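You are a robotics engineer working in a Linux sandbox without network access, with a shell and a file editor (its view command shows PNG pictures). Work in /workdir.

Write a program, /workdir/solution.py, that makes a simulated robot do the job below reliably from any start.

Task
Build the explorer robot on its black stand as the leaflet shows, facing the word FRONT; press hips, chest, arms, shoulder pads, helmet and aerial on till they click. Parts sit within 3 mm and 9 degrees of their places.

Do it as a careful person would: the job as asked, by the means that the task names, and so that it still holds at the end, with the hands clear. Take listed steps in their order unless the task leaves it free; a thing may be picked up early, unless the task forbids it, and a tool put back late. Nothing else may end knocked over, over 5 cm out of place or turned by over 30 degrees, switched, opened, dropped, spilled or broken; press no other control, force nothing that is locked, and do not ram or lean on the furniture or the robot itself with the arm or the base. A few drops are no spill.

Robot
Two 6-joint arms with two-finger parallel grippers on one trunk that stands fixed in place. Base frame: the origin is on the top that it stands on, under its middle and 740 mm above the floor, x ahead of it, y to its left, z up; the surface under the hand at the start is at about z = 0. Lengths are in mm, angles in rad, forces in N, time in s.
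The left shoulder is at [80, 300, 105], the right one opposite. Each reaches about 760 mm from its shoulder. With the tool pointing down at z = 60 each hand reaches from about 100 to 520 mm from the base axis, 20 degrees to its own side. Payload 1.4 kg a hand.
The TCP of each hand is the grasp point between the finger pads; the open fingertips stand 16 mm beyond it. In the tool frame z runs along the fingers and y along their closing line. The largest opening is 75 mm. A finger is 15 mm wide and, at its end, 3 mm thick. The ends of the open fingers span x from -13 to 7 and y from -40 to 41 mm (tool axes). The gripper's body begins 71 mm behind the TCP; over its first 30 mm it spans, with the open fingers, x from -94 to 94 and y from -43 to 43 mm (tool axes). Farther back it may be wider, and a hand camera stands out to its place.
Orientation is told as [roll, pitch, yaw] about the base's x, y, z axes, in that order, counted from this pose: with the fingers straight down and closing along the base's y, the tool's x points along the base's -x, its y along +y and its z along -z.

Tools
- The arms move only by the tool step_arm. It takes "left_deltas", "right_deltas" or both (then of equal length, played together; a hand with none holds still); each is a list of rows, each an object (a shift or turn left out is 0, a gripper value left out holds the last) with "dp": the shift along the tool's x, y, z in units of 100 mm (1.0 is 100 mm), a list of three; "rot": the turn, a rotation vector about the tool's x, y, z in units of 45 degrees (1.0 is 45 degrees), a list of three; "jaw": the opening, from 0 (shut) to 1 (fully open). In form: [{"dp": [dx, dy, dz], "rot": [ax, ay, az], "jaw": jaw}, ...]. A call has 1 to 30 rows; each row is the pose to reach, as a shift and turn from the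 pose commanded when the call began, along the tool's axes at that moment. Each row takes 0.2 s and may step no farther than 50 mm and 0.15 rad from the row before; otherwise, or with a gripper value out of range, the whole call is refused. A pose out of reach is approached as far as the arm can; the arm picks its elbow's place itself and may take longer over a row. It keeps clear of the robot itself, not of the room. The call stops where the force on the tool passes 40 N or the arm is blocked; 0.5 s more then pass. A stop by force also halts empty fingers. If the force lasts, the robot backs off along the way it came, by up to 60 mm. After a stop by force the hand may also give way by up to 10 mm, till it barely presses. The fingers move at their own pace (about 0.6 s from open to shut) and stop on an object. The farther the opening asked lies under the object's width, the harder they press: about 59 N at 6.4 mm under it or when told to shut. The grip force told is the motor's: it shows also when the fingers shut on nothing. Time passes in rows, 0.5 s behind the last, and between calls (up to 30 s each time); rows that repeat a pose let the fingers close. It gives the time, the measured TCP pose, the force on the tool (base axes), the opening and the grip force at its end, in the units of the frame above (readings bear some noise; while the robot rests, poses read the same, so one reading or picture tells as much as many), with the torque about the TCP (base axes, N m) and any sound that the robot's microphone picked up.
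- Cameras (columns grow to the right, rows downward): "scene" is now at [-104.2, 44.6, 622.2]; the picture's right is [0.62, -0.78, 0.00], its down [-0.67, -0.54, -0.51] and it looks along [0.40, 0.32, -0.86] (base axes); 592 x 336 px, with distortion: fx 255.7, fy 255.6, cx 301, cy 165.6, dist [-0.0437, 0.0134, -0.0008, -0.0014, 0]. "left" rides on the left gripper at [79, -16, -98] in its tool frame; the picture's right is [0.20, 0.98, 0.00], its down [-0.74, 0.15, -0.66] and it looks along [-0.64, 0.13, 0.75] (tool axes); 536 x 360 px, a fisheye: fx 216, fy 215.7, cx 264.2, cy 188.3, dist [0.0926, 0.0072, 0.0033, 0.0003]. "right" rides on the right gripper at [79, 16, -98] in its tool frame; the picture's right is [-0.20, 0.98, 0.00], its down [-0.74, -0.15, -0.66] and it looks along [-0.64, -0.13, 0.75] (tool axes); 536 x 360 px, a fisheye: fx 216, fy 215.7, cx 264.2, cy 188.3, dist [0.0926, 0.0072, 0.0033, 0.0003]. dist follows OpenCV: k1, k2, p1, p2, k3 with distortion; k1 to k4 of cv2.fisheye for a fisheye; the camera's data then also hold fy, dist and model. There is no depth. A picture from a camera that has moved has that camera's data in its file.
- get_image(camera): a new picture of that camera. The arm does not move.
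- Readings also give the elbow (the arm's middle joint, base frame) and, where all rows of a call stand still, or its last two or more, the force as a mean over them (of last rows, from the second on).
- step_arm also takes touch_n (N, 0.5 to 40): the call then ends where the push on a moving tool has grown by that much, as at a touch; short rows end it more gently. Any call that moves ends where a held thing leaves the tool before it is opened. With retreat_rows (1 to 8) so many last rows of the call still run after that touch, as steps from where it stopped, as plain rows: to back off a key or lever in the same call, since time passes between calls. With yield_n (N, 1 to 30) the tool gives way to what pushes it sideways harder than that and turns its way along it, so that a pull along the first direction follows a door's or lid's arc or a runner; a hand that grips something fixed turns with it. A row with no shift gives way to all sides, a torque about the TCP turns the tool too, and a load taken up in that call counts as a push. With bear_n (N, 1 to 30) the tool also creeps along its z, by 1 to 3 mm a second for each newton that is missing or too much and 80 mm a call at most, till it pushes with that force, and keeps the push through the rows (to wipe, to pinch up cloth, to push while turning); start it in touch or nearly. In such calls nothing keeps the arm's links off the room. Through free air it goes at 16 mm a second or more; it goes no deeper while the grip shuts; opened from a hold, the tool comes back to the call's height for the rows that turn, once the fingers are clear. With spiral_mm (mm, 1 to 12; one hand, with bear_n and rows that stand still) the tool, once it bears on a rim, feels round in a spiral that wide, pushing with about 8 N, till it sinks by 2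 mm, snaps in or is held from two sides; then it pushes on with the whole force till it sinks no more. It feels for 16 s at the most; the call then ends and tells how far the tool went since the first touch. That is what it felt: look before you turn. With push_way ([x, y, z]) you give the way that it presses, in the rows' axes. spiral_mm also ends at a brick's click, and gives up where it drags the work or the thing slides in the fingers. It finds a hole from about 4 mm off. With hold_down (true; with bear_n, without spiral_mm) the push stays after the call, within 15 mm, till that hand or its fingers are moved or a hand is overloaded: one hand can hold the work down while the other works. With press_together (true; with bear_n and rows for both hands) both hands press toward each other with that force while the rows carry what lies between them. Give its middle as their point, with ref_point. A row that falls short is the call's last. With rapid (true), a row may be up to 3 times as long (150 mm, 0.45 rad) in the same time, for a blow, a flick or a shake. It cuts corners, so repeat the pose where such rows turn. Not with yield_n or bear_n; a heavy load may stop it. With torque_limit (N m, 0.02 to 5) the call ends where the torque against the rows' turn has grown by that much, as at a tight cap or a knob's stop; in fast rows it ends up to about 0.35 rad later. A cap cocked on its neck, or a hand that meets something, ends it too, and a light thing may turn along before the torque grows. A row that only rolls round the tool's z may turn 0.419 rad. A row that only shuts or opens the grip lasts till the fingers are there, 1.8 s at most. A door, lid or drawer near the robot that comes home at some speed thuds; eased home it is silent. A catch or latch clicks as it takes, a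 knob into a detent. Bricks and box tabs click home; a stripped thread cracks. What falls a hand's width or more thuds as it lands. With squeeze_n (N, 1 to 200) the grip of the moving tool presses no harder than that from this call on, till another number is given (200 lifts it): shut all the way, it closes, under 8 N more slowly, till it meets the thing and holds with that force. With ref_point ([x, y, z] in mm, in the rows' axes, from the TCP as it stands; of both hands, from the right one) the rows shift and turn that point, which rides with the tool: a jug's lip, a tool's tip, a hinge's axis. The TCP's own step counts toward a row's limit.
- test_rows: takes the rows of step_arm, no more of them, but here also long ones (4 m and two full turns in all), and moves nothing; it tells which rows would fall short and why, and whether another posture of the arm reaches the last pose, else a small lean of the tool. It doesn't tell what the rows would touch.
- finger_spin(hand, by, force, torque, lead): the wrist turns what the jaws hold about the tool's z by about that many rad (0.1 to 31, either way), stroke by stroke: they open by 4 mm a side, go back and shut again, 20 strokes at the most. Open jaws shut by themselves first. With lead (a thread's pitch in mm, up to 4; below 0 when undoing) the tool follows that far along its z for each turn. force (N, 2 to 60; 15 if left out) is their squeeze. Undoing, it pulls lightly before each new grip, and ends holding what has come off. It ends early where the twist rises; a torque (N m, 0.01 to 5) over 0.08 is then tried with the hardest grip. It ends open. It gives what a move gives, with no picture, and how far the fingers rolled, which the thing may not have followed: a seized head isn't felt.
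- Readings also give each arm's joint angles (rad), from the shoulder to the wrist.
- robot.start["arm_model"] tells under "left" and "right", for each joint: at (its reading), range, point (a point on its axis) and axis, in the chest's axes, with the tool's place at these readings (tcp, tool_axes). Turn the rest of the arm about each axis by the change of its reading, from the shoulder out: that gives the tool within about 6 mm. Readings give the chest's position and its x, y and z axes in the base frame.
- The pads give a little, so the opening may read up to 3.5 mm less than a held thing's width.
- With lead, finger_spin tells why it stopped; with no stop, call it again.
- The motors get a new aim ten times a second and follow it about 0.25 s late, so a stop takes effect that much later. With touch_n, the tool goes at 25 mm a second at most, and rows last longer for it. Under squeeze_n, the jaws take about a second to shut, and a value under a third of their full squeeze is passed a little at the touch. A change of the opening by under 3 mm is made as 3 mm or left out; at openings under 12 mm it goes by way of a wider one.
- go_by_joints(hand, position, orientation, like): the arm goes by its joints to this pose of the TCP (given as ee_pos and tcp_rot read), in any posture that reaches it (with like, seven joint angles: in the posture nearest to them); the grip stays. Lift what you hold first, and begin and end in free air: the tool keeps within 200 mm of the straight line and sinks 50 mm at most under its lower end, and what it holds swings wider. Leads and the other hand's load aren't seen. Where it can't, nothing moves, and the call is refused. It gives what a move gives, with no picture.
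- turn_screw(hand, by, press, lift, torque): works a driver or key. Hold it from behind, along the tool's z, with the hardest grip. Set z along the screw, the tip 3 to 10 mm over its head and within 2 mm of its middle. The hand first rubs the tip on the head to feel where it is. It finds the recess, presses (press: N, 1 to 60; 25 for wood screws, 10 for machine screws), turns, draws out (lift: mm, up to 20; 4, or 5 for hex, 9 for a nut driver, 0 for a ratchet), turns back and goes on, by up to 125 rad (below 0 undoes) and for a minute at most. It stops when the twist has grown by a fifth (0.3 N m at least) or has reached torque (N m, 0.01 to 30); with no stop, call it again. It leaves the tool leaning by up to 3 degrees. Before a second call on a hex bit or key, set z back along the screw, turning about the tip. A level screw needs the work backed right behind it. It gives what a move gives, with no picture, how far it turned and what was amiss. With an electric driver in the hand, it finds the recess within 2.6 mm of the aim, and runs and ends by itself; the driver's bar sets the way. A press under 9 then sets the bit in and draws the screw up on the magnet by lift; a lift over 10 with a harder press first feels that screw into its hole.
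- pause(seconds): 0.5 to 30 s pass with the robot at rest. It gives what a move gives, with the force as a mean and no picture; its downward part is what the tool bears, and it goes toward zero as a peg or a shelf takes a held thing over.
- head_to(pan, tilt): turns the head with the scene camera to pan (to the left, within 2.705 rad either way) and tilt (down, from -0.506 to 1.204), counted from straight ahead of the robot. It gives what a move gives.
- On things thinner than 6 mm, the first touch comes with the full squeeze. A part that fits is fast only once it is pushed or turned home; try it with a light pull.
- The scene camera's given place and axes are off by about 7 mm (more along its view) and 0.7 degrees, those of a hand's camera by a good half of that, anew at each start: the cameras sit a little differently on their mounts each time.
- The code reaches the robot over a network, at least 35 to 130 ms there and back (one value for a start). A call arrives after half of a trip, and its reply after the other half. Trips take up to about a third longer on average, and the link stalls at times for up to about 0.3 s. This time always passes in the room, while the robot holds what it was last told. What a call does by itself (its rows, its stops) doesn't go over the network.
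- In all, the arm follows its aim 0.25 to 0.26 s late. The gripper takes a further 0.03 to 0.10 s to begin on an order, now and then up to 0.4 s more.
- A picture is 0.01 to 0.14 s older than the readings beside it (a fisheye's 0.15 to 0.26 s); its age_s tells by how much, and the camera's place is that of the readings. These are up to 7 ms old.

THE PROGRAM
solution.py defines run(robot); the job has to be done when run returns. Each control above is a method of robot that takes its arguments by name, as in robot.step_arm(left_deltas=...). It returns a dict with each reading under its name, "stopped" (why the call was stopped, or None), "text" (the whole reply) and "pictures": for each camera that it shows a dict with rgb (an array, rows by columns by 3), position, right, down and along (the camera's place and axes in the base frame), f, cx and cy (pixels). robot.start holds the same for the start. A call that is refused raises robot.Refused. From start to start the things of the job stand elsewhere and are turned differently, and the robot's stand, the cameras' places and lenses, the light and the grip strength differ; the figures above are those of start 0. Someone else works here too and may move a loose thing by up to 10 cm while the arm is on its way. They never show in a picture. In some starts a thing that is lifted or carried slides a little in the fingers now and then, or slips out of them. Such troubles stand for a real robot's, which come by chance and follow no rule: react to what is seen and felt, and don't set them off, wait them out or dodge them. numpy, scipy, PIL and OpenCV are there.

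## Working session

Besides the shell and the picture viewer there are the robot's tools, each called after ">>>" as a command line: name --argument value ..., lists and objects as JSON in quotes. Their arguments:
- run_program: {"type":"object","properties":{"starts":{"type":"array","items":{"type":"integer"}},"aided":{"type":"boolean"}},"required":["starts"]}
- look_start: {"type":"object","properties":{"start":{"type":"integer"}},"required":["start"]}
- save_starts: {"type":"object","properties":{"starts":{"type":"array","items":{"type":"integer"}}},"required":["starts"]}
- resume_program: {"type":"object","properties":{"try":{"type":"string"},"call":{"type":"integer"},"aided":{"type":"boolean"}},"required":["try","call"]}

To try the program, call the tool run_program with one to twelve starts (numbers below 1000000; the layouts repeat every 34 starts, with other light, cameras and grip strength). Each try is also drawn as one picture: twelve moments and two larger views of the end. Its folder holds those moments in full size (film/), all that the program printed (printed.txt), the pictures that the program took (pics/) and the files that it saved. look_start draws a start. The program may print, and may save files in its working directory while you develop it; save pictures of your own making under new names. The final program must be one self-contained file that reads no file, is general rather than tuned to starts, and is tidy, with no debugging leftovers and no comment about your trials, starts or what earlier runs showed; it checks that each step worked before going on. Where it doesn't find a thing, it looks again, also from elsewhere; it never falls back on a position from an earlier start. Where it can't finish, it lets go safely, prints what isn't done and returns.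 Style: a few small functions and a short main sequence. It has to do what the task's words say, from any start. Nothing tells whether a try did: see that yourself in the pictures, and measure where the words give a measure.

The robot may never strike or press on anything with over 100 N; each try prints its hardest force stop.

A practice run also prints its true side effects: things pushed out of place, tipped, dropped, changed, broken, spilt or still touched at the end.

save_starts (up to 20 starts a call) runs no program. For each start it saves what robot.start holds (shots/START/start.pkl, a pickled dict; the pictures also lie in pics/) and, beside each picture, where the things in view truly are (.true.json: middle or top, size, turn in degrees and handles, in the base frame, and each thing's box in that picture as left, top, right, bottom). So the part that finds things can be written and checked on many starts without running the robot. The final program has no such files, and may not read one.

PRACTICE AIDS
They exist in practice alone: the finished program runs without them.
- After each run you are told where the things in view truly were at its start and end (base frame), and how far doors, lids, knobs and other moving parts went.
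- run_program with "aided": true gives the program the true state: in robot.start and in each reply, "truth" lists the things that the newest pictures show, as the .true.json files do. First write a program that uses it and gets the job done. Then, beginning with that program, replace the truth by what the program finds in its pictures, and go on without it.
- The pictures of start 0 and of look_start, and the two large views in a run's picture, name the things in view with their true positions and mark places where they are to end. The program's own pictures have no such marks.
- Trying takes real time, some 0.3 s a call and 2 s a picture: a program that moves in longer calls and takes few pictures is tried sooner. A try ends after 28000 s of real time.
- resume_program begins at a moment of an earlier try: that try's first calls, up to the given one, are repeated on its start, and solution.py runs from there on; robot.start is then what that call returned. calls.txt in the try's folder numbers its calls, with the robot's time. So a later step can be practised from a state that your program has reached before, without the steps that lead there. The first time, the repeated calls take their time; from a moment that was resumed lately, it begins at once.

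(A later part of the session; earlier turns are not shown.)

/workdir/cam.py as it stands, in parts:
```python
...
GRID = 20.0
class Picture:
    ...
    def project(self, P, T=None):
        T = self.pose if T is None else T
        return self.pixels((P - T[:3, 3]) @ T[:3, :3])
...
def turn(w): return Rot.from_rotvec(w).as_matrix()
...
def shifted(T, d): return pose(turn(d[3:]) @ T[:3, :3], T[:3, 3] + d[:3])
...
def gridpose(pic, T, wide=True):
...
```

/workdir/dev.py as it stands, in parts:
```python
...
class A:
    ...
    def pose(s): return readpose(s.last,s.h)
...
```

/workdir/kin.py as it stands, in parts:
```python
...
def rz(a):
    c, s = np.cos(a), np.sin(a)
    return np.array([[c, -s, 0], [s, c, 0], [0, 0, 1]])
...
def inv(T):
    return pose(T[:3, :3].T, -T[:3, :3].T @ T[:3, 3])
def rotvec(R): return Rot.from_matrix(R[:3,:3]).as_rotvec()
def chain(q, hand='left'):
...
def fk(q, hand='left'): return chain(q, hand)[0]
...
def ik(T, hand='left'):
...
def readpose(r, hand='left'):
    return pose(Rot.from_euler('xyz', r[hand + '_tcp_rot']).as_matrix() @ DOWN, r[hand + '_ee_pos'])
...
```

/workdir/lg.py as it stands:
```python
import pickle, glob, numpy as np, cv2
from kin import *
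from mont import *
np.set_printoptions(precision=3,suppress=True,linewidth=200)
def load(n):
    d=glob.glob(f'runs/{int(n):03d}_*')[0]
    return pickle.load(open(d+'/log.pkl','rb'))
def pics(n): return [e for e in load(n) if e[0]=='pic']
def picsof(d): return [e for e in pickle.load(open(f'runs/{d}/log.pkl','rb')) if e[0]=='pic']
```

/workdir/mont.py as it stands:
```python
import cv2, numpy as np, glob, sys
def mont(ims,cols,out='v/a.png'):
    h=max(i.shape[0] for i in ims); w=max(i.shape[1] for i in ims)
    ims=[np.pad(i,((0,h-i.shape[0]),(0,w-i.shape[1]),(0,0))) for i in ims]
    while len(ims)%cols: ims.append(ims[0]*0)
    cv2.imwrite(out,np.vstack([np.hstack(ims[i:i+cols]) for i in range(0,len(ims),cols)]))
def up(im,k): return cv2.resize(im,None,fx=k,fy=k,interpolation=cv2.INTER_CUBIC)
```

```bash
cd /workdir; cat t2.py; python - <<'E'
from lg import *
P=picsof('012_start0'); e=P[0]
print(e[1],e[2],{k:v for k,v in e[3].items() if k!='rgb'}); print(e[5])
import pickle
s=pickle.load(open('shots/0/start.pkl','rb')); print(s.keys()); print(s['arm_model']['left'])
E
```

```text
from lg import *
from cam import *
from scipy.optimize import least_squares
M=pose(rz(np.radians(-135)),[429,250,0])
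P=pics(6); L=load(6)
G=[g for g in pickle.load(open('g6.pkl','rb')) if g[2]>450]
D=[]
for i,T,sc,tot in G:
    e=P[i]; p=Picture(e[3]); T0=inv(M)@p.told
    T=T.copy(); T[:2,3]-=20*np.round((T[:2,3]-T0[:2,3]-[3,4])/20)
    import pickle; st=pickle.load(open('shots/1/start.pkl','rb')); mount=inv(readpose(st))@Picture(st['pictures']['left']).told; q=ik(p.told@inv(mount)); print((p.told@inv(mount)-readpose(e[5]))[:3,3].round(1),end='')
    D.append((q,T,mount,ik(e[4])-q))
mount=D[0][2]; print(mount, np.std([d[2][:3,3] for d in D],0))
def grav(q):
    T,pts,ax=chain(q)
    coms=[(0.5*(pts[1]+pts[2]),1.2,1),(0.5*(pts[2]+pts[3]),1.0,2),(pts[4],0.5,3),((T@[-40,0,-110,1])[:3],0.8,5)]
    tau=np.zeros(6)
    for c,m,k in coms:
        for j in range(k+1): tau[j]+=np.cross(c-pts[j],[0,0,-9.81e-3*m])@ax[j]
    return tau
def fit(mode):
    def model(x,d):
        q=d[0]; g=grav(q); dq=x[:6].copy()
        if 'g' in mode: dq+=x[15:21]*g*0.1
        if 'b' in mode: dq+=x[21:27]*np.tanh(d[3]/0.004)*.2
        if 's' in mode: dq+=x[27:33]*(q-[0,.5,1.3,.8,1.57,0])
        if 'G' in mode: dq+=x[33:39]*np.tanh(g/0.05)*.3
        return pose(rz(x[8]*.3),[x[6]*200,x[7]*200,0])@inv(M)@fk(q+dq)@mount@pose(turn(x[9:12]*.3),x[12:15]*100)
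    def res(x):
        o=[]
        for d in D:
            T=model(x,d); o+=[*(T[:3,3]-d[1][:3,3]),*(rotvec(T[:3,:3]@d[1][:3,:3].T)*200)]
        return np.r_[o,x/0.03*.5]
    s=least_squares(res,np.zeros(39)); r=s.fun[:-39].reshape(-1,6)
    print(mode,r.std(0).round(2)); print(s.x[:6],s.x[6:8]*200,s.x[8]*.3,s.x[9:12]*.3,s.x[12:15]*100,'\n g',s.x[15:21]*.1,'b',s.x[21:27]*.2,'s',s.x[27:33],'G',s.x[33:]*.3); return r
for m in ('','g','gb','gs','gG','gbsG'): r=fit(m)
print(grav(D[5][0]))
purple boot[432.0, 398.0, 8.0] left {'position': array([426.1, 454.1, 175.4]), 'right': array([ 0.758,  0.652, -0.024]), 'down': array([ 0.417, -0.457,  0.786]), 'along': array([ 0.502, -0.605, -0.618]), 'f': 216.0, 'cx': 264.2, 'cy': 188.3, 'fy': 215.7, 'dist': array([0.093, 0.007, 0.003, 0.   ]), 'model': 'fisheye', 'age_s': 0.2}
{'stopped': None, 'text': 't: 7.5\nleft_ee_pos: [489.5, 378.4, 94.3]\nleft_tcp_rot: [0.016, -0.188, -1.063]\nleft_wrist_force: [-0.5, 0.6, 0.6]\nleft_mean force: [0.02, 0.22, 0.49]\nleft_ft_torque: [0.04, -0.02, -0.02]\nleft_width: 75.1\nleft_gripper_force: 0.1\nleft_joint angles: [-0.152, 0.658, 0.0, 1.052, 1.353, 1.4, -1.208]\nleft_elbow: [238.9, 327.9, 314.0]\nright_ee_pos: [298.7, -240.1, 127.4]\nright_tcp_rot: [0.009, 0.004, 0.015]\nright_wrist_force: [0.0, 0.0, 0.1]\nright_mean force: [-0.08, -0.01, 0.08]\nright_ft_torque: [0.0, -0.01, 0.03]\nright_width: 75.1\nright_gripper_force: 0.1\nright_joint angles: [0.206, 0.066, 0.0, 1.749, 1.328, 1.562, 0.19]\nright_elbow: [97.0, -292.1, 368.1]\nchest position: [0.2, 0.2, 105.0]\nchest axes: [[1.0, 0.0, 0.0], [0.0, 1.0, 0.0], [0.0, 0.0, 1.0]]\nhead pan, tilt: [0.675, 1.037]', 't': 7.5, 'left_ee_pos': [489.5, 378.4, 94.3], 'left_tcp_rot': [0.016, -0.188, -1.063], 'left_wrist_force': [-0.5, 0.6, 0.6], 'left_mean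 force': [0.02, 0.22, 0.49], 'left_ft_torque': [0.04, -0.02, -0.02], 'left_width': 75.1, 'left_gripper_force': 0.1, 'left_joint angles': [-0.152, 0.658, 0.0, 1.052, 1.353, 1.4, -1.208], 'left_elbow': [238.9, 327.9, 314.0], 'right_ee_pos': [298.7, -240.1, 127.4], 'right_tcp_rot': [0.009, 0.004, 0.015], 'right_wrist_force': [0.0, 0.0, 0.1], 'right_mean force': [-0.08, -0.01, 0.08], 'right_ft_torque': [0.0, -0.01, 0.03], 'right_width': 75.1, 'right_gripper_force': 0.1, 'right_joint angles': [0.206, 0.066, 0.0, 1.749, 1.328, 1.562, 0.19], 'right_elbow': [97.0, -292.1, 368.1], 'chest position': [0.2, 0.2, 105.0], 'chest axes': [[1.0, 0.0, 0.0], [0.0, 1.0, 0.0], [0.0, 0.0, 1.0]], 'head pan, tilt': [0.675, 1.037], 'truth': [{'name': 'purple boot', 'centre': [432.0, 398.0, 8.0], 'size': [28.0, 52.0, 16.0], 'yaw': -150.0, 'tilt': 0, 'foot_top_z': [0.0, 16.0]}, {'name': 'white shin', 'centre': [371.0, 360.0, 22.0], 'size': [28.0, 37.0, 44.0], 'yaw': -132.0, 'tilt': 0, 'foot_top_z': [0.0, 44.0]}, {'name': 'grey thigh', 'centre': [486.0, 357.0, 18.0], 'size': [26.0, 26.0, 36.0], 'yaw': 178.0, 'tilt': 0, 'foot_top_z': [0.0, 36.0]}, {'name': 'purple boot', 'centre': [256.0, 282.0, 8.0], 'size': [28.0, 52.0, 16.0], 'yaw': -158.0, 'tilt': 0, 'foot_top_z': [0.0, 16.0]}, {'name': 'white shin', 'centre': [322.0, 179.0, 22.0], 'size': [28.0, 37.0, 44.0], 'yaw': -136.0, 'tilt': 0, 'foot_top_z': [0.0, 44.0]}, {'name': 'grey thigh', 'centre': [411.0, 103.0, 18.0], 'size': [26.0, 26.0, 36.0], 'yaw': -113.0, 'tilt': 0, 'foot_top_z': [0.0, 36.0]}, {'name': 'black waist', 'centre': [532.0, 445.0, 8.0], 'size': [34.0, 26.0, 16.0], 'yaw': -150.0, 'tilt': 0, 'foot_top_z': [0.0, 16.0]}, {'name': 'blue air tank', 'centre': [335.0, 97.0, 23.0], 'size': [16.0, 16.0, 46.0], 'yaw': -137.0, 'tilt': 0, 'foot_top_z':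 [0.0, 46.0]}, {'name': 'blue air tank', 'centre': [266.0, 46.0, 23.0], 'size': [16.0, 16.0, 46.0], 'yaw': -163.0, 'tilt': 0, 'foot_top_z': [0.0, 46.0]}, {'name': 'grey backpack', 'centre': [200.0, 112.0, 11.0], 'size': [59.0, 24.0, 22.0], 'yaw': -136.0, 'tilt': 0, 'foot_top_z': [0.0, 22.0]}, {'name': 'flag', 'centre': [236.0, -78.0, 47.0], 'size': [36.0, 8.0, 88.0], 'yaw': -135.0, 'tilt': 3, 'foot_top_z': [2.0, 92.0]}, {'name': 'yellow lantern', 'centre': [202.0, -21.0, 33.0], 'size': [22.0, 22.0, 57.0], 'yaw': -135.0, 'tilt': 0, 'foot_top_z': [4.0, 61.0]}, {'name': 'white hip block', 'centre': [426.0, 515.0, 25.0], 'size': [68.0, 32.0, 50.0], 'yaw': -114.0, 'tilt': 0, 'foot_top_z': [0.0, 50.0]}, {'name': 'purple chest', 'centre': [637.0, 381.0, 29.0], 'size': [93.0, 65.0, 58.0], 'yaw': -147.0, 'tilt': 0, 'foot_top_z': [0.0, 58.0]}, {'name': 'white arm', 'centre': [512.0, 569.0, 38.0], 'size': [37.0, 65.0, 75.0], 'yaw': -129.0, 'tilt': 0, 'foot_top_z': [0.0, 75.0]}, {'name': 'white arm', 'centre': [96.0, 132.0, 38.0], 'size': [37.0, 65.0, 75.0], 'yaw': -163.0, 'tilt': 0, 'foot_top_z': [0.0, 75.0]}]}
dict_keys(['stopped', 'text', 't', 'left_ee_pos', 'left_tcp_rot', 'left_wrist_force', 'left_ft_torque', 'left_width', 'left_gripper_force', 'left_joint angles', 'left_elbow', 'right_ee_pos', 'right_tcp_rot', 'right_wrist_force', 'right_ft_torque', 'right_width', 'right_gripper_force', 'right_joint angles', 'right_elbow', 'chest position', 'chest axes', 'head pan, tilt', 'pictures', 'arm_model'])
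{'at': [0.0096, 0.43895, 0.0, 1.31266, 1.39888, 1.5598, 0.01379], 'range': [[-2.58309, 3.01942], [-1.53589, 2.05949], [0.0, 0.0], [0.03491, 3.05433], [-1.53589, 1.53589], [0.03491, 3.10669], [-2.05949, 2.05949]], 'point': [[60.0, 300.0, -40.9], [80.0, 299.8, 0.0], [80.0, 299.8, 0.0], [192.2, 298.7, 239.0], [444.0, 296.3, 253.9], [482.8, 295.9, 179.6], [443.0, 295.9, 144.7]], 'axis': [[0.0, 0.0, -1.0], [0.0096, 1.0, 0.0], [0.0, 0.0, 0.0], [0.0096, 1.0, 0.0], [0.0096, 1.0, 0.0], [0.9999, -0.0096, -0.009], [0.0091, 0.0109, 0.9999]], 'slides': [False, False, False, False, False, False, False], 'tcp': [397.8, 294.3, 14.1], 'tool_axes': [[-1.0, -0.0041, 0.0092], [-0.0042, 0.9999, -0.0109], [-0.0091, -0.0109, -0.9999]]}
```

```bash
cd /workdir; cat > calib.py <<'E'
from cam import *

class Calibration:
    """Where an arm's tool and camera truly are, learnt from the mat's grid.

    Unknowns: joint offsets (6), joint play (6), give under gravity (6), shift of the arm's foot (3), camera mount (6)."""
    SPREAD = np.array([.035] * 6 + [.003, .002, .001, .001, .001, .001] + [1e-5, .003, .003, .004, .002, 1e-5] + [25, 25, 1] + [3] * 3 + [.005] * 3)

    def __init__(self, hand, mount):
        self.hand, self.mount0 = hand, mount
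        self.x = np.zeros(27); self.cov = np.diag(self.SPREAD ** 2)
        self.prior = np.diag(self.SPREAD ** -2.0); self.pull = np.zeros(27)
        self.seen = []

    def terms(self, q, push):
        T, points, axes = chain(q, self.hand)
        lever = np.cross((T @ [-40, 0, -110, 1])[:3] - points, [0, 0, -1])
        load = np.einsum("ij,ij->i", lever, axes) / [1, 300, 300, 100, 100, 100]
        return np.hstack([np.eye(6), np.diag(np.tanh(push / .004)), np.diag(load)])

    def mount(self):
        return shifted(self.mount0, self.x[21:])

    def tool(self, q, push=np.zeros(6)):
        return pose(p=self.x[18:21]) @ fk(q + self.terms(q, push) @ self.x[:18], self.hand)

    def joints(self, T, push=np.zeros(6)):
        q = ik(pose(p=-self.x[18:21]) @ T, self.hand)
        return None if q is None else q - self.terms(q, push) @ self.x[:18]

    def camera(self, q, B):
        T, points, axes = chain(q + B @ self.x[:18], self.hand)
        C = T @ self.mount()
        J = np.zeros((6, 27))
        J[:, :18] = np.vstack([np.cross(axes, C[:3, 3] - points).T, axes.T]) @ B
        J[:3, 18:21] = np.eye(3); J[:3, 21:24] = J[3:, 24:] = T[:3, :3]
        return pose(p=self.x[18:21]) @ C, J

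    def learn(self, q, push, C, cov):
        self.seen = self.seen[-79:] + [(q, self.terms(q, push), C, np.linalg.inv(cov + NOISE))]
        for _ in range(2):
            H, g = self.prior.copy(), self.pull - self.prior @ self.x
            for q, B, C, W in self.seen:
                model, J = self.camera(q, B)
                e = difference(C, model)
                W = W / (1 + e @ W @ e / 25)
                H += J.T @ W @ J; g += J.T @ W @ e
            self.cov = np.linalg.inv(H); self.x = self.x + self.cov @ g

NOISE = np.diag(np.array([.6] * 3 + [.003] * 3) ** 2)
def difference(A, B):
    return np.r_[A[:3, 3] - B[:3, 3], rotvec(A[:3, :3] @ B[:3, :3].T)]

def locate(pic, cal, q, push, mat):
    """sets pic.pose; returns info"""
    C, J = cal.camera(q, cal.terms(q, push)); S = J @ cal.cov @ J.T + NOISE
    pic.pose = C
    out = gridpose(pic, inv(mat) @ C)
    if out is None or out[2] < 150 or out[2] < 0.55 * out[3]: return None
    T, H, good, total = out
    A = np.kron(np.eye(2), mat[:3, :3]); cov = A @ np.linalg.inv(H + np.diag([.01] * 3 + [100] * 3)) @ A.T * 4
    W = np.linalg.inv(S + cov)
    opts = [mat @ pose(p=[i * GRID, j * GRID, 0]) @ T for i in (-1, 0, 1) for j in (-1, 0, 1)]
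    d = [difference(o, C) @ W @ difference(o, C) for o in opts]
    k = int(np.argmin(d)); e = difference(opts[k], C)
    if d[k] > 150: return ('far', d[k], e)
    pic.pose = opts[k]; cal.learn(q, push, opts[k], cov)
    return (good, total, d[k], sorted(d)[1], e)
E
cat > t5.py <<'E'
from lg import *
from calib import *
import json,time
def process(d,verbose=False):
    P=picsof(d); n=int(d.split('start')[1])
    mount=np.mean([inv(readpose(e[5]))@Picture(e[3]).told for e in P],0); u,_,vt=np.linalg.svd(mount[:3,:3]); mount[:3,:3]=u@vt
    cal=Calibration('left',mount); mat=pose(rz(np.radians(-135)),[429,250,0]); out=[]
    p=Picture(P[0][3]); T=gridpose(p,inv(mat)@p.told)[0]; off=T[:2,3]-(inv(mat)@p.told)[:2,3]; mat=mat@pose(p=[*-off,0])
    for rep in range(2):
      if rep: cal.seen=cal.seen[-79:]
      out=[]
      for i,e in enumerate(P):
        p=Picture(e[3]); q=ik(readpose(e[5])); t=time.time()
        r=locate(p,cal,q,ik(e[4])-q,mat)
        if verbose and (rep or i<12): print(i,e[1][:12],None if r is None else [np.round(v,1) if np.ndim(v)==0 and not isinstance(v,str) else v for v in r[:-1]],None if r is None else (r[-1]*[1,1,1,1000,1000,1000]).round(1),round(time.time()-t,2))
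        out.append((e[1],p,r is not None and r[0]!='far',e[6]))
    print(cal.x[:6],cal.x[6:12],cal.x[12:18],cal.x[18:21],cal.x[21:],sum(o[2] for o in out),len(out))
    return out,cal,mat
if __name__=='__main__':
    for d in ('012_start0','012_start2','006_start1'):
        out,cal,mat=process(d,d=='012_start0')
        pickle.dump((out,cal,mat),open(f'posed_{d}.pkl','wb'))
E
python t5.py | cut -c1-200 | sed 's/np.float64//g' | awk 'NR<=50 || NR>104'
```

```text
0 purple boot[ [(4494.6), (4999.2), (3.0), (3.1)] [-15.4  14.4  -2.5 -37.2  37.8  56.8] 0.2
1 purple boot[ [(967.5), (1215.4), (3.9), (30.5)] [  2.9  -2.7  -1.1 -23.    7.1  -4.3] 0.08
2 purple boot[ [(505.4), (612.0), (3.1), (70.9)] [-2.   1.7  0.3  0.2  0.3  6.2] 0.06
3 purple boot[ [(1318.7), (1734.1), (2.5), (121.0)] [-1.   0.   0.9 -2.1  5.5 -2.6] 0.12
4 purple boot[ [(2259.7), (2758.0), (1.4), (286.3)] [-0.3 -1.4 -0.9 -2.2  2.4 -2.2] 0.15
5 purple boot[ [(1948.8), (2278.5), (4.0), (544.1)] [-0.5 -0.3  0.4  2.4 -0.5  7.6] 0.12
6 white shin[3 [(2742.3), (3222.8), (1.5), (396.4)] [-0.2  0.6 -0.2  0.8 -3.4  1.1] 0.16
7 white shin[3 [(799.1), (981.9), (3.0), (558.2)] [ 0.8 -0.3 -0.5 -4.7 -3.2  0.9] 0.08
8 white shin[3 [(520.3), (637.1), (1.2), (550.4)] [-0.2  0.5  0.9 -2.6  1.2 -2.3] 0.07
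9 white shin[3 [(576.7), (898.9), (2.1), (486.6)] [ 0.8 -0.5 -0.   7.9  3.2 -2.2] 0.08
10 white shin[3 [(1294.9), (1624.5), (1.2), (594.4)] [ 0.4 -0.5  0.3  1.9  1.6 -1.3] 0.11
11 white shin[3 [(1027.9), (1293.8), (0.8), (669.2)] [ 0.1  0.2 -0.2 -0.  -1.2  2.8] 0.09
0 purple boot[ [(4494.6), (4999.2), (11.5), (789.6)] [ -0.6   0.5  -0.1 -10.3  -3.6   2.9] 0.24
1 purple boot[ [(967.5), (1215.4), (17.6), (785.2)] [  0.4  -0.9   1.1 -10.7  -4.9  -1.4] 0.12
2 purple boot[ [(505.4), (612.0), (15.0), (652.3)] [  0.3   0.    1.1 -10.   -7.5  -1.1] 0.1
3 purple boot[ [(1318.7), (1734.1), (21.9), (904.7)] [  0.2   0.9   2.  -10.4  -5.7  -2.8] 0.16
4 purple boot[ [(2259.7), (2758.0), (17.3), (910.3)] [  0.1   0.1   1.5 -11.7  -6.2   1.5] 0.19
5 purple boot[ [(1948.8), (2278.5), (15.6), (858.5)] [-0.2 -0.1  1.5 -8.  -5.9  1.3] 0.15
6 white shin[3 [(2742.3), (3222.8), (12.3), (907.8)] [-0.3 -0.1  0.4 -9.  -6.3  3.1] 0.19
7 white shin[3 [(799.1), (981.9), (19.3), (742.9)] [  1.   -0.3   0.7 -12.2  -7.6  -2.7] 0.11
8 white shin[3 [(520.3), (637.1), (17.5), (688.1)] [  0.3   0.9   2.  -10.8  -5.7  -5.9] 0.1
9 white shin[3 [(575.7), (897.9), (8.8), (730.3)] [ 1.1 -0.3  1.7 -2.  -2.8  1.6] 0.11
10 white shin[3 [(1294.9), (1624.5), (14.8), (770.1)] [ 0.7 -0.3  2.1 -8.3 -5.1  0.6] 0.15
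11 white shin[3 [(1027.9), (1293.8), (12.6), (805.1)] [ 0.2  0.4  1.  -9.3 -5.8 -0.3] 0.12
12 grey thigh[4 [(2500.1), (3292.9), (12.9), (975.8)] [ 0.2  0.   1.1 -9.5 -1.7 -1.2] 0.19
13 grey thigh[4 [(1973.0), (2349.4), (18.2), (960.4)] [ 0.1  0.2  1.8 -9.9 -3.5 -1.7] 0.18
14 grey thigh[4 [(2543.8), (3130.6), (21.7), (869.4)] [  0.9   0.3   2.  -11.7  -6.6   2. ] 0.2
15 grey thigh[4 [(3166.4), (3791.8), (5.6), (949.4)] [ 0.2 -0.1  1.  -4.6 -2.4  0.8] 0.2
16 purple boot[ [(2192.4), (2653.9), (8.8), (908.2)] [ 0.4 -0.3  1.  -3.5 -6.3  2.1] 0.17
17 purple boot[ [(373.6), (482.5), (16.9), (290.1)] [ -0.4  -0.3   0.2  -8.6 -13.6  10.4] 0.1
18 purple boot[ [(1181.6), (1366.8), (14.0), (855.7)] [ 0.4  1.   1.3 -8.4 -7.5 -2.7] 0.13
19 purple boot[ [(1226.1), (1466.1), (13.7), (841.6)] [ 0.2 -0.6  2.  -8.  -4.4  0.8] 0.14
20 purple boot[ [(1689.8), (1952.2), (8.3), (887.7)] [ 0.3  0.1  0.7 -5.7 -6.2 -0. ] 0.15
21 white shin[3 [(3381.7), (3884.1), (13.8), (784.7)] [-1.  -0.8  1.1  7.1 -6.6  3.5] 0.22
22 white shin[3 [(2755.0), (3188.0), (5.0), (948.1)] [ 0.2 -0.3  1.2 -0.3 -3.3  0.7] 0.19
23 white shin[3 [(1891.0), (2452.5), (5.7), (896.1)] [ 0.8  0.8  0.8 -1.9 -2.1 -2.2] 0.18
24 white shin[3 [(2018.0), (2553.5), (3.2), (926.7)] [ 0.5  0.4  0.5 -0.9 -2.8  2.3] 0.18
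25 white shin[3 [(2302.2), (2832.5), (0.9), (917.4)] [ 0.4 -0.1  0.3  0.8 -1.2  0.4] 0.19
26 white shin[3 [(2983.1), (3552.8), (4.3), (975.8)] [ 0.   0.2  0.8  2.  -4.2 -2. ] 0.2
27 grey thigh[4 [(1292.1), (1541.2), (3.5), (805.0)] [ 0.4  0.4  1.  -0.6 -1.8 -0.1] 0.13
28 grey thigh[4 [(1596.4), (1978.3), (8.4), (774.7)] [ 1.   1.3  0.1  2.8 -3.  -0.8] 0.15
29 grey thigh[4 [(2042.9), (2418.7), (6.5), (939.5)] [ 0.2  0.1 -1.2  5.6 -2.6 -1.4] 0.18
30 grey thigh[4 [(2816.7), (3147.3), (5.4), (747.8)] [ 0.8 -0.1 -0.9  5.5  0.1  3.2] 0.19
31 grey thigh[4 [(1652.0), (1996.3), (4.1), (851.7)] [ 0.5 -0.1 -0.6  5.1 -2.4 -1.7] 0.15
32 black waist[ [(2742.2), (3245.3), (9.2), (834.9)] [-0.9  0.4 -0.2 -8.2 -1.7  2.7] 0.19
33 black waist[ [(2492.9), (3051.4), (5.7), (962.2)] [ 0.   0.5  0.7 -5.8 -2.6  0.1] 0.19
34 black waist[ [(2048.5), (2549.2), (9.9), (892.0)] [ 0.1  0.3  1.  -9.8 -1.6 -0.7] 0.17
35 black waist[ [(2620.8), (3487.4), (9.0), (981.2)] [ 0.2  0.1 -0.3 -9.3  1.8 -0.9] 0.21
36 blue air tan [(3024.4), (3258.9), (13.5), (709.1)] [ 0.4 -1.3 -0.1 12.3 -1.9  3.5] 0.18
37 blue air tan [(2365.6), (2887.8), (10.3), (914.0)] [-0.2 -0.4  0.7  8.7 -5.2  1.2] 0.17
92 orange shoul [(1419.0), (1632.5), (14.3), (725.4)] [-1.4 -0.1 -1.6  1.7 -8.4 -3.4] 0.12
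93 orange shoul [(2887.5), (3178.1), (6.4), (799.0)] [-0.4 -0.6 -0.1  0.8 -7.5 -1.8] 0.17
[-0.001 -0.008  0.015  0.035 -0.016  0.053] [-0.003 -0.001 -0.     0.001 -0.    -0.001] [ 0.     0.001 -0.     0.003  0.001  0.   ] [-1.852 17.981 -1.767] [ 1.468  1.167  0.6   -0.005 -0.003 -0.002] 9
[-0.005 -0.007  0.01   0.01  -0.016  0.02 ] [-0.004 -0.     0.001  0.    -0.001 -0.001] [ 0.     0.004 -0.004  0.004  0.002  0.   ] [11.742 -3.044 -0.613] [ 8.061  0.468 -2.528 -0.009 -0.002 -0.001] 9
[ 0.009 -0.012  0.003 -0.014  0.039 -0.009] [-0.001 -0.001 -0.001 -0.001 -0.002 -0.001] [ 0.     0.005  0.002  0.005  0.    -0.   ] [-5.927 -1.037 -1.194] [-3.533 -1.641  2.709  0.     0.007  0.001] 4
```

```bash
cd /workdir; cat > t6.py <<'E'
from lg import *
from calib import *
from scipy.optimize import least_squares
import sys
for d in ('012_start0','012_start2'):
    out,cal,mat=pickle.load(open(f'posed_{d}.pkl','rb')); P=picsof(d)
    D=[]
    for e,o in zip(P,out):
        if o[2]: q=ik(readpose(e[5])); D.append((q,o[1].pose,ik(e[4])-q,e[5]['t'],ik(o[1].told@inv(cal.mount0))))
    Q=np.array([x[0] for x in D]); qm=Q.mean(0)
    print(d,len(D),'told-read',np.std([x[4]-x[0] for x in D],0)*1000)
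    def fit(mode):
        def model(x,dd):
            q=dd[4] if 'T' in mode else dd[0]; dq=x[:6].copy(); B=cal.terms(q,dd[2])
            if 'g' in mode: dq+=B[:,12:]@x[15:21]*.3
            if 'b' in mode: dq+=B[:,6:12]@x[21:27]*.2
            if 's' in mode: dq+=x[27:33]*(q-qm)
            if 'G' in mode: dq+=x[33:39]*np.tanh(np.diag(B[:,12:])/0.05)*.3
            if 't' in mode: dq+=x[39:45]*(dd[3]/500-.5)
            if 'p' in mode: dq+=x[47:53]*dd[2]*10
            R=turn([x[45],x[46],0]) if 'B' in mode else np.eye(3)
            return pose(R,x[6:9]*[500,500,100])@fk(q+dq)@cal.mount0@pose(turn(x[9:12]*.3),x[12:15]*100)
        def res(x): return np.r_[np.concatenate([difference(model(x,dd),dd[1])*[1,1,1,200,200,200] for dd in D]),x/0.03*.5]
        s=least_squares(res,np.zeros(53),max_nfev=6); r=s.fun[:-53].reshape(-1,6); x=s.x
        print(mode,r.std(0).round(2),'dq',x[:6],{k:(v*1000).round(1) for k,v in dict(g=x[15:21]*.3,b=x[21:27]*.2,s=x[27:33],G=x[33:39]*.3,t=x[39:45],B=x[45:47],p=x[47:53]*10).items() if k in mode})
    for m in ('gb','gbT','gbs','gbB','gbG','gbt','gbp','gbsB'): fit(m)
E
python t6.py | sed 's/array//g'
```

```text
012_start0 91 told-read [3.673 2.501 3.796 3.594 2.08  4.077]
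gb [0.62 0.59 1.42 1.69 0.66 0.54] dq [-0.001 -0.009  0.017  0.039 -0.017  0.049] {'g': ([ 0. ,  1.2, -4.9,  5.5,  4. ,  0.1]), 'b': ([-3.1, -0.6,  0.3,  2.8, -0.5, -1.1])}
gbT [0.61 0.54 1.41 1.6  0.63 0.54] dq [-0.001 -0.008  0.016  0.039 -0.017  0.049] {'g': ([-0. ,  0.8, -3.9,  5. ,  3.3,  0.1]), 'b': ([-3.2, -0.7, -0. ,  2.6, -0.6, -1.3])}
gbs [0.62 0.6  1.4  1.67 0.65 0.54] dq [-0.001  0.     0.015  0.028 -0.017  0.049] {'g': ([ 0. , -7. ,  1.3, 12.2, 22.1,  0.1]), 'b': ([-3. , -0.4,  0.9,  2. , -0.6, -1.1]), 's': ([ 0.6,  6.2, -0.4,  7.4, 10. , -1.5])}
gbB [0.54 0.45 0.45 0.44 0.39 0.39] dq [-0.004 -0.002  0.016  0.04  -0.024  0.05 ] {'g': ([-0. ,  8.4, -5. ,  7.7, 13.8,  0. ]), 'b': ([-3.3, -1. ,  0. ,  2.1, -0.6, -1.1]), 'B': ([  1.3, -19.1])}
gbG [0.61 0.58 1.43 1.69 0.66 0.52] dq [-0.001 -0.008  0.015  0.04  -0.017  0.049] {'g': ([ 0. ,  1.3, -5.5,  6.9, -2.5,  0.1]), 'b': ([-3.1, -0.6,  0.3,  2.9, -0.7, -1.1]), 'G': ([ 0. , -0.7,  1.4, -0.5,  3.1,  2.5])}
gbt [0.62 0.63 1.23 1.61 0.7  0.55] dq [-0.002 -0.008  0.018  0.038 -0.018  0.049] {'g': ([ 0. ,  1.4, -7.4,  6.3,  3. ,  0.1]), 'b': ([-3.1, -0.2,  1.1,  2.9, -0.7, -1.2]), 't': ([ 2.7,  1.6,  6.1, -3.8,  7.7, -1.9])}
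gbp [0.62 0.59 1.38 1.67 0.68 0.56] dq [-0.001 -0.007  0.018  0.038 -0.017  0.049] {'g': ([-0. ,  0.8, -4.3,  6.3,  3.1,  0.1]), 'b': ([-2.4, -2.1, -3.1,  1.7,  1.4, -2.9]), 'p': ([-111.4,  123.1,  327. ,  186.8, -185.2,  193. ])}
gbsB [0.53 0.44 0.45 0.42 0.39 0.36] dq [-0.004  0.003  0.009  0.043 -0.024  0.049] {'g': ([-0. ,  2.5, -0.5,  7. ,  1.2, -0. ]), 'b': ([-3.2, -1. ,  0.4,  2.5, -0.6, -1. ]), 's': ([ 0.5,  7. ,  1.3, -0.4, -5.5, -0.6]), 'B': ([  1.3, -19.2])}
012_start2 92 told-read [2.3   3.792 6.451 3.995 1.217 3.05 ]
gb [0.47 0.45 1.34 1.35 0.64 0.51] dq [-0.005 -0.009  0.013  0.011 -0.017  0.018] {'g': ([-0. ,  4.9, -8.5,  6.5, 10.3,  0.1]), 'b': ([-3.5, -0.9,  2.2,  1.9, -0.6, -1.2])}
gbT [0.44 0.45 1.31 1.32 0.63 0.48] dq [-0.005 -0.009  0.013  0.011 -0.017  0.018] {'g': ([ 0. ,  5. , -8.8,  6.6, 10. ,  0. ]), 'b': ([-3.4, -0.9,  2. ,  1.4, -0.5, -1.3])}
gbs [0.46 0.45 1.32 1.34 0.64 0.5 ] dq [-0.005  0.006  0.001  0.013 -0.017  0.018] {'g': ([ 0. , -8.7,  3.4,  3.3,  2.1,  0.1]), 'b': ([-3.4, -0.9,  3.2,  2.6, -0.6, -1.1]), 's': ([ 0.3, 11.4, -0.7, -1.7, -2.6, -1.1])}
gbB [0.4  0.33 0.47 0.57 0.55 0.34] dq [-0.006 -0.     0.008  0.011 -0.024  0.019] {'g': ([-0. ,  7.3, -1.9,  6.5, 16.6,  0.1]), 'b': ([-3.5, -0.7,  0.1,  0.5, -0.9, -1. ]), 'B': ([  1.1, -15.1])}
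gbG [0.47 0.47 1.33 1.35 0.64 0.48] dq [-0.005 -0.008  0.012  0.012 -0.017  0.018] {'g': ([-0. ,  5. , -9. ,  7.8,  2. ,  0.1]), 'b': ([-3.5, -1. ,  2.3,  2.1, -0.8, -1.2]), 'G': ([ 0. , -0.7,  1.1, -0.5,  3.3,  2.4])}
gbt [0.47 0.44 1.27 1.35 0.62 0.51] dq [-0.005 -0.008  0.013  0.011 -0.018  0.018] {'g': ([-0. ,  4.7, -9.1,  7. , 10.9,  0.1]), 'b': ([-3.4, -0.4,  2.9,  2.5, -0.5, -1.2]), 't': ([ 1.5,  0.1,  4.5, -3.4,  4.8, -0.4])}
gbp [0.46 0.48 1.29 1.32 0.67 0.54] dq [-0.005 -0.008  0.017  0.01  -0.017  0.018] {'g': ([ 0. ,  4.5, -8.9,  7.4, 11.7,  0.2]), 'b': ([-4.3, -1.3, -2.9,  1.7,  1. , -4.5]), 'p': ([ 132.1,   25.9,  210.8,   26.4, -151. ,  347.5])}
gbsB [0.38 0.33 0.48 0.56 0.54 0.33] dq [-0.006  0.005  0.003  0.013 -0.023  0.019] {'g': ([ 0. ,  1.6,  2.6,  5.3, -0.9,  0. ]), 'b': ([-3.5, -0.7,  0.6,  0.9, -0.8, -1. ]), 's': ([ 0.5,  5.6,  0.2, -1. , -8.4, -0.1]), 'B': ([  1.1, -15.1])}
```

```bash
cd /workdir; python - <<'E'
s=open('calib.py').read()
a=s.index('class Calibration'); b=s.index('    def learn')
s=s[:a]+'''class Calibration:
    """Where an arm's tool and camera truly are, learnt from the mat's grid.

    Unknowns, six of each: joint offsets, joint play, give under gravity, place of the trunk, camera mount."""
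    SPREAD = np.array([.035] * 6 + [.003, .001, .001, .002, .001, .001] + [1e-5, .006, .004, .006, .008, 1e-5]
                      + [15, 15, 3, .01, .02, 1e-5] + [3] * 3 + [.005] * 3)

    def __init__(self, hand, mount):
        self.hand, self.mount0 = hand, mount
        self.x = np.zeros(30); self.cov = np.diag(self.SPREAD ** 2)
        self.prior = np.diag(self.SPREAD ** -2.0); self.pull = np.zeros(30)
        self.seen = []

    def terms(self, q, push):
        T, points, axes = chain(q, self.hand)
        lever = np.cross((T @ [-40, 0, -110, 1])[:3] - points, [0, 0, -1])
        load = np.einsum("ij,ij->i", lever, axes) / [1, 300, 300, 100, 100, 100]
        return np.hstack([np.eye(6), np.diag(np.tanh(push / .004)), np.diag(load)])

    def trunk(self):
        return shifted(np.eye(4), self.x[18:24])

    def mount(self):
        return shifted(self.mount0, self.x[24:])

    def tool(self, q, push=np.zeros(6)):
        return self.trunk() @ fk(q + self.terms(q, push) @ self.x[:18], self.hand)

    def joints(self, T, push=np.zeros(6)):
        q = ik(inv(self.trunk()) @ T, self.hand)
        return None if q is None else q - self.terms(q, push) @ self.x[:18]

    def camera(self, q, B):
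        T, points, axes = chain(q + B @ self.x[:18], self.hand)
        C = T @ self.mount()
        J = np.zeros((6, 30))
        J[:, :18] = np.vstack([np.cross(axes, C[:3, 3] - points).T, axes.T]) @ B
        J[:, 18:24] = np.eye(6); J[:3, 21:24] = np.cross(np.eye(3), C[:3, 3]).T
        J[:3, 24:27] = J[3:, 27:] = T[:3, :3]
        return self.trunk() @ C, J

'''+s[b:]
open('calib.py','w').write(s)
s=open('t5.py').read()
s=s.replace("cal.x[18:21],cal.x[21:]","cal.x[18:24],cal.x[24:],'\\n',np.std(E,0)*[1,1,1,1000,1000,1000]").replace("      out=[]\n","      out=[]; E=[]\n").replace("        out.append((e[1]","        if r is not None and r[0]!='far': E.append(r[-1])\n        out.append((e[1]").replace("process(d,d=='012_start0')","process(d)")
open('t5.py','w').write(s)
E
python t5.py
```

```text
[-0.003 -0.001  0.013  0.038 -0.024  0.054] [-0.003 -0.001 -0.     0.002 -0.    -0.001] [ 0.     0.008 -0.001  0.005  0.013  0.   ] [-0.068 18.289 -4.14   0.002 -0.018  0.   ] [ 1.215  1.205  0.996 -0.005 -0.004 -0.002] 
 [0.674 0.479 0.482 2.315 2.07  2.039] 91 94
[-0.003  0.003 -0.012  0.024 -0.023  0.02 ] [-0.002 -0.     0.001  0.002 -0.002 -0.001] [ 0.     0.005  0.005 -0.     0.009 -0.   ] [-2.548 -1.779 -1.914  0.    -0.014  0.   ] [ 3.317 11.927  4.578 -0.012 -0.001 -0.005] 
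 [3.397 2.842 1.289 3.219 3.404 2.282] 73 97
[ 0.008  0.004  0.    -0.012  0.037 -0.009] [-0.001 -0.001 -0.    -0.001  0.    -0.   ] [0.    0.006 0.002 0.005 0.011 0.   ] [-4.222 -1.358 -2.23  -0.004 -0.02  -0.   ] [-3.979 -1.665  2.862  0.001  0.009  0.001] 
 [0.641 0.722 0.686 2.698 2.792 2.616] 48 48
```

```bash
cd /workdir; python - <<'E'
s=open('calib.py').read()
s=s.replace("""        self.x = np.zeros(30); self.cov""","""        self.x = np.zeros(30); self.x[[13, 15, 16, 22]] = .006, .005, .01, -.017; self.cov""").replace("self.pull = np.zeros(30)","self.pull = self.prior @ self.x").replace(".01, .02, 1e-5]",".005, .008, 1e-5]")
s=s.replace("if d[k] > 150: return","if d[k] > 150 or (cal.seen and sorted(d)[1] - d[k] < 15): return")
open('calib.py','w').write(s)
E
python t5.py
```

```text
[-0.004 -0.001  0.014  0.038 -0.024  0.054] [-0.003 -0.001 -0.     0.002 -0.    -0.001] [ 0.     0.008 -0.001  0.006  0.015  0.   ] [-0.058 18.291 -4.1    0.002 -0.018  0.   ] [ 1.231  1.204  1.133 -0.005 -0.005 -0.002] 
 [0.668 0.476 0.483 2.333 2.059 2.009] 91 94
[-0.006 -0.001  0.007  0.011 -0.024  0.021] [-0.004 -0.001 -0.    -0.    -0.001 -0.001] [ 0.     0.008 -0.001  0.006  0.014  0.   ] [13.065 -2.67  -2.126  0.002 -0.014 -0.   ] [ 7.894  0.574 -1.867 -0.01  -0.003 -0.001] 
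 [0.428 0.348 0.481 2.872 2.973 1.759] 92 97
[ 0.008  0.004  0.001 -0.012  0.037 -0.009] [-0.001 -0.001 -0.    -0.001  0.    -0.   ] [0.    0.006 0.002 0.005 0.013 0.   ] [-4.199 -1.367 -2.257 -0.004 -0.02  -0.   ] [-3.975 -1.663  2.944  0.001  0.009  0.001] 
 [0.644 0.723 0.689 2.687 2.807 2.576] 48 48
```

```bash
cd /workdir; cat > look.py <<'E'
from lg import *
from calib import *
import json
def virt(p,c,half,N=260):
    o=p.pose[:3,3]; z=c-o; d=np.linalg.norm(z); z/=d; x=np.cross(z,[0,0,1]); x/=np.linalg.norm(x); y=np.cross(z,x)
    g=(np.arange(N)+.5)/N*2*half-half
    P=c+g[None,:,None]*x+g[:,None,None]*y
    uv=p.project(P).astype(np.float32)
    im=cv2.remap(p.rgb,uv,None,cv2.INTER_CUBIC)
    def pr(Q):
        v=Q-o; w=v*(d/(v@z))[...,None]
        return (np.stack([w@x,w@y],-1)+half)/(2*half)*N-.5
    return np.clip(im,0,255).astype(np.uint8)[:,:,::-1].copy(),pr
def dataset(d):
    out,cal,mat=pickle.load(open(f'posed_{d}.pkl','rb')); n=int(d.split('start')[1])
    tr=json.load(open(f'runs/007_start{n}/truth.json'))
    off=np.r_[cal.x[18:20],0]
    return out,tr,off,cal
def views(name,ds=('012_start0','012_start2')):
    V=[]
    for d in ds:
        out,tr,off,cal=dataset(d)
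        for t in tr:
            if name in t['name']:
                ps=[o[1] for o in out if o[2] and o[0]==t['name']+str(t['centre'])]
                if ps: V.append((t,np.array(t['centre'])+off,ps))
    return V
if __name__=='__main__':
    import sys
    ims=[]
    for a in sys.argv[1:]:
        name,n=a.split(':'); L=[(t,c,p) for t,c,ps in views(name) for p in ps]
        for i in np.unique(np.linspace(0,len(L)-1,int(n)).round().astype(int)):
            t,c,p=L[i]; im,pr=virt(p,c,np.linalg.norm(t['size'])/2*1.05)
            l=(p.pose[:3,3]-c)@rz(np.radians(t['yaw']))
            cv2.putText(im,'az%d el%d'%(np.degrees(np.arctan2(l[0],-l[1])),np.degrees(np.arctan2(l[2],np.hypot(*l[:2])))),(2,12),0,.4,(0,255,255)); ims.append(im)
    mont(ims,6)
E
python look.py boot:6 shin:6 thigh:3 waist:3 hip:6
```

```text
(no output)
```

View /workdir/v/a.png

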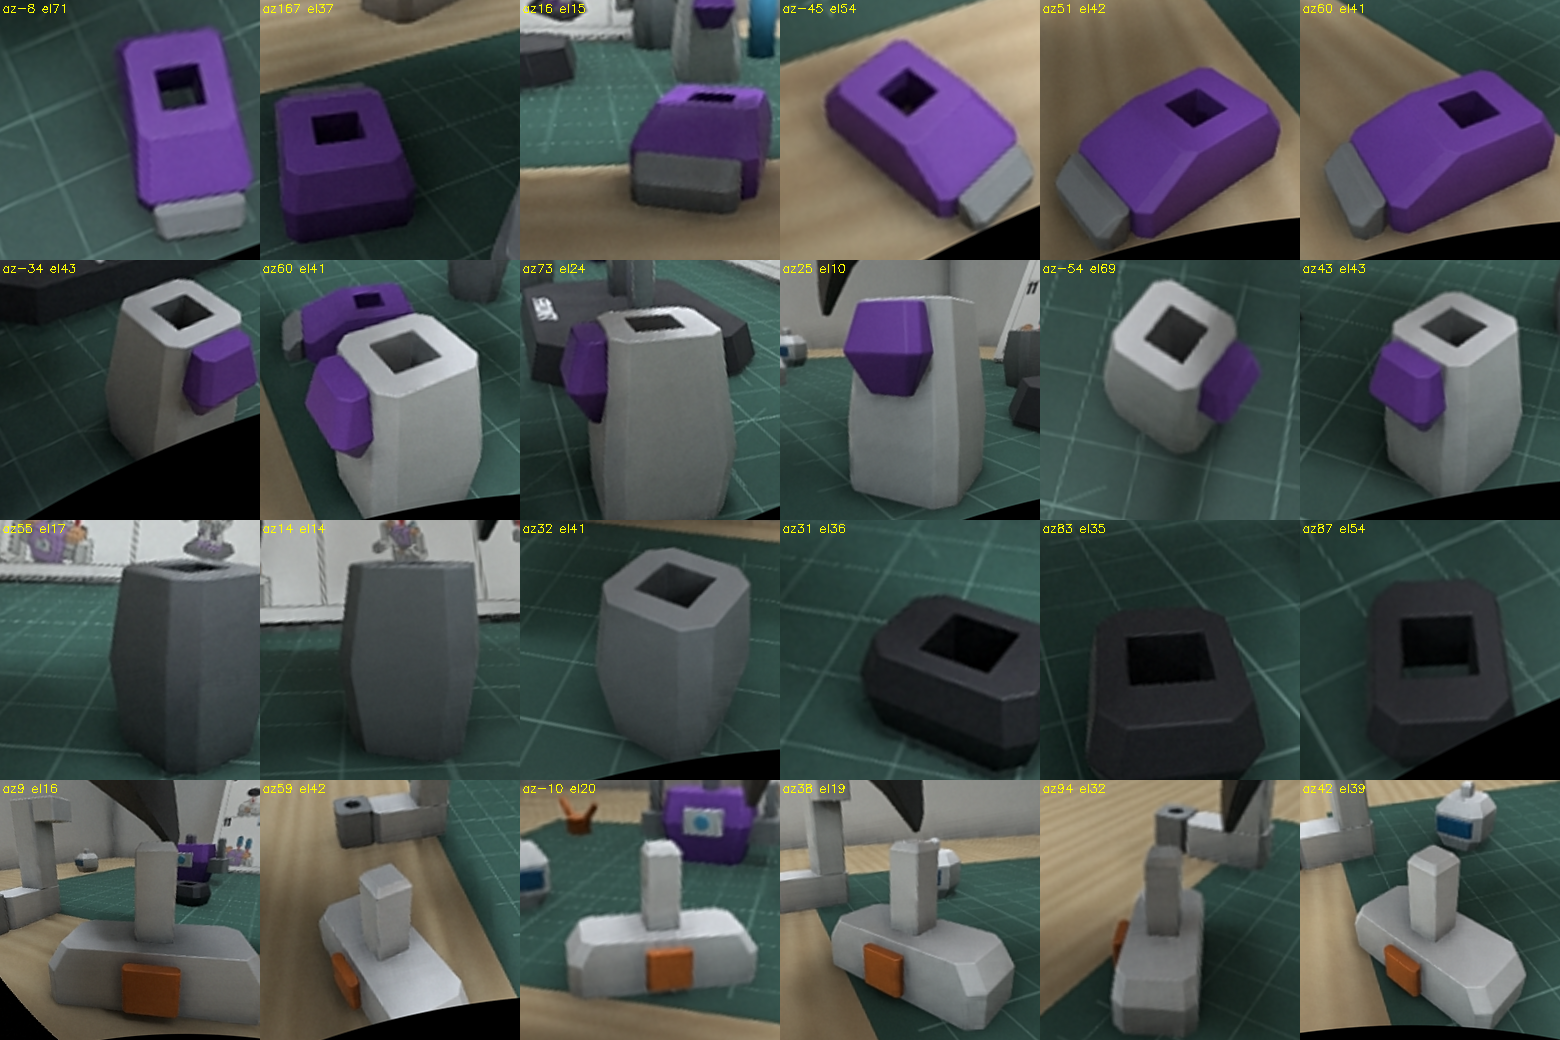

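```bash
cd /workdir; sed -i 's/off=np.r_\[cal.x\[18:20\],0\]/off=np.r_[cal.x[18:20],0]+OFF.get(d,0)/; s/^def dataset/OFF={}\ndef dataset/; s/2\*1.05)/2*1.15)/' look.py; python look.py chest:6 arm:12 helmet:3 pad:3
```

```text
(no output)
```

View /workdir/v/a.png

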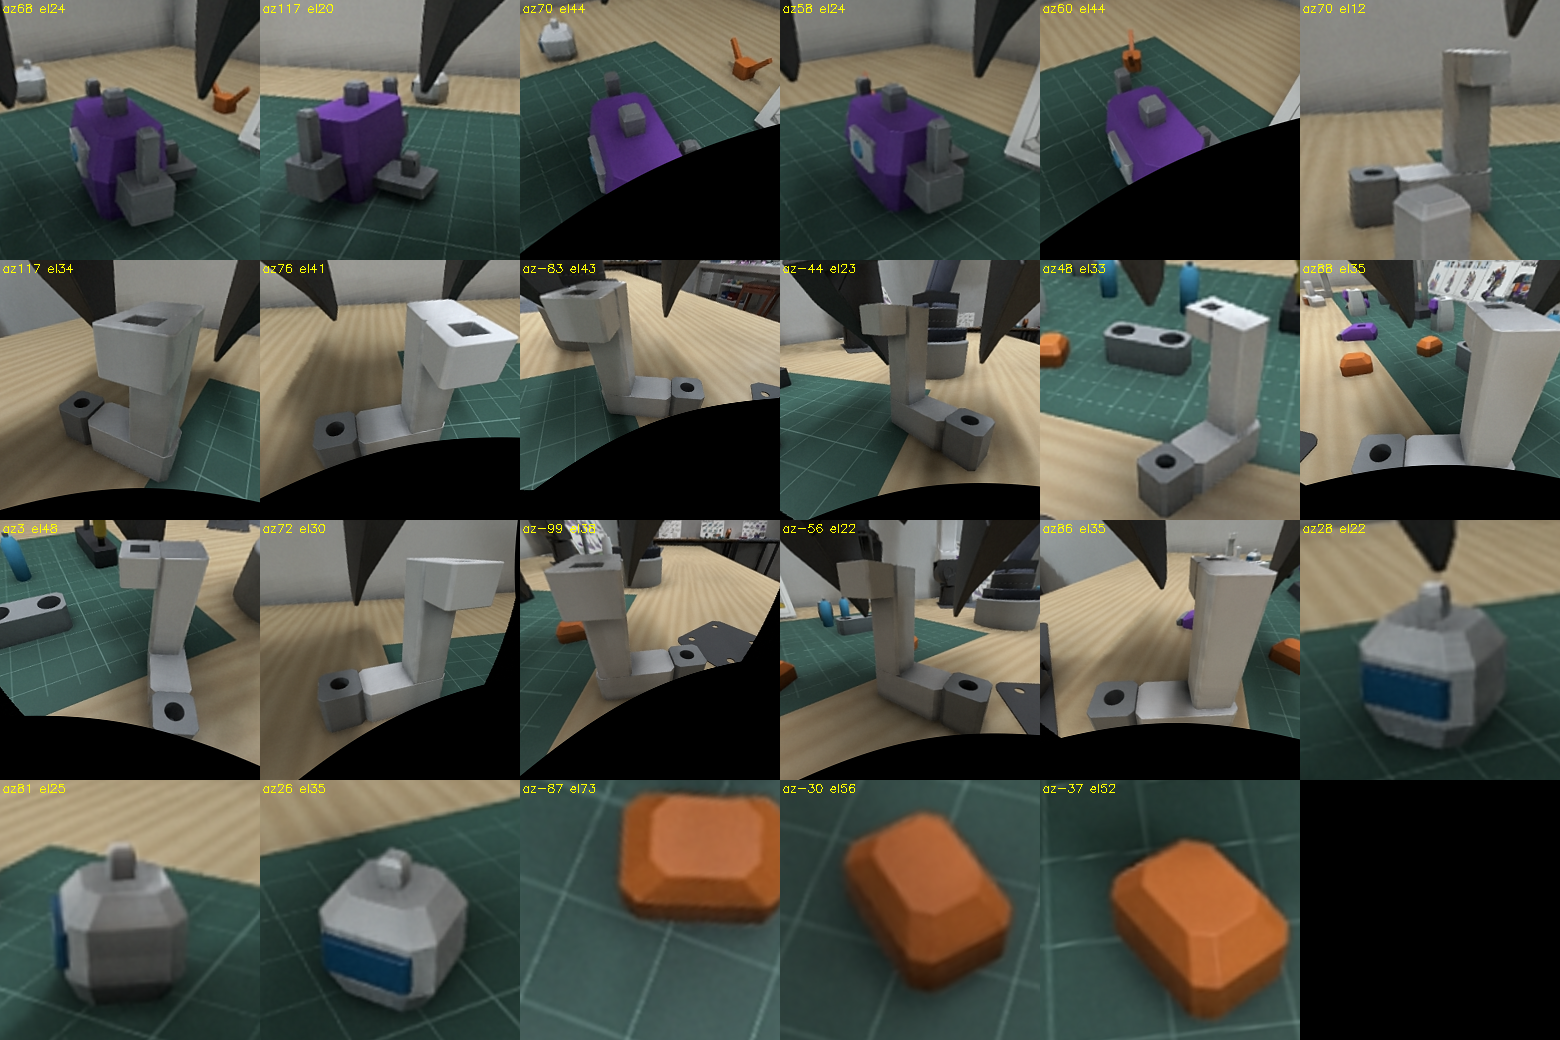

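```bash
cd /workdir; python look.py tank:3 backpack:3 flag:6 lantern:6 stand:6
```

```text
(no output)
```

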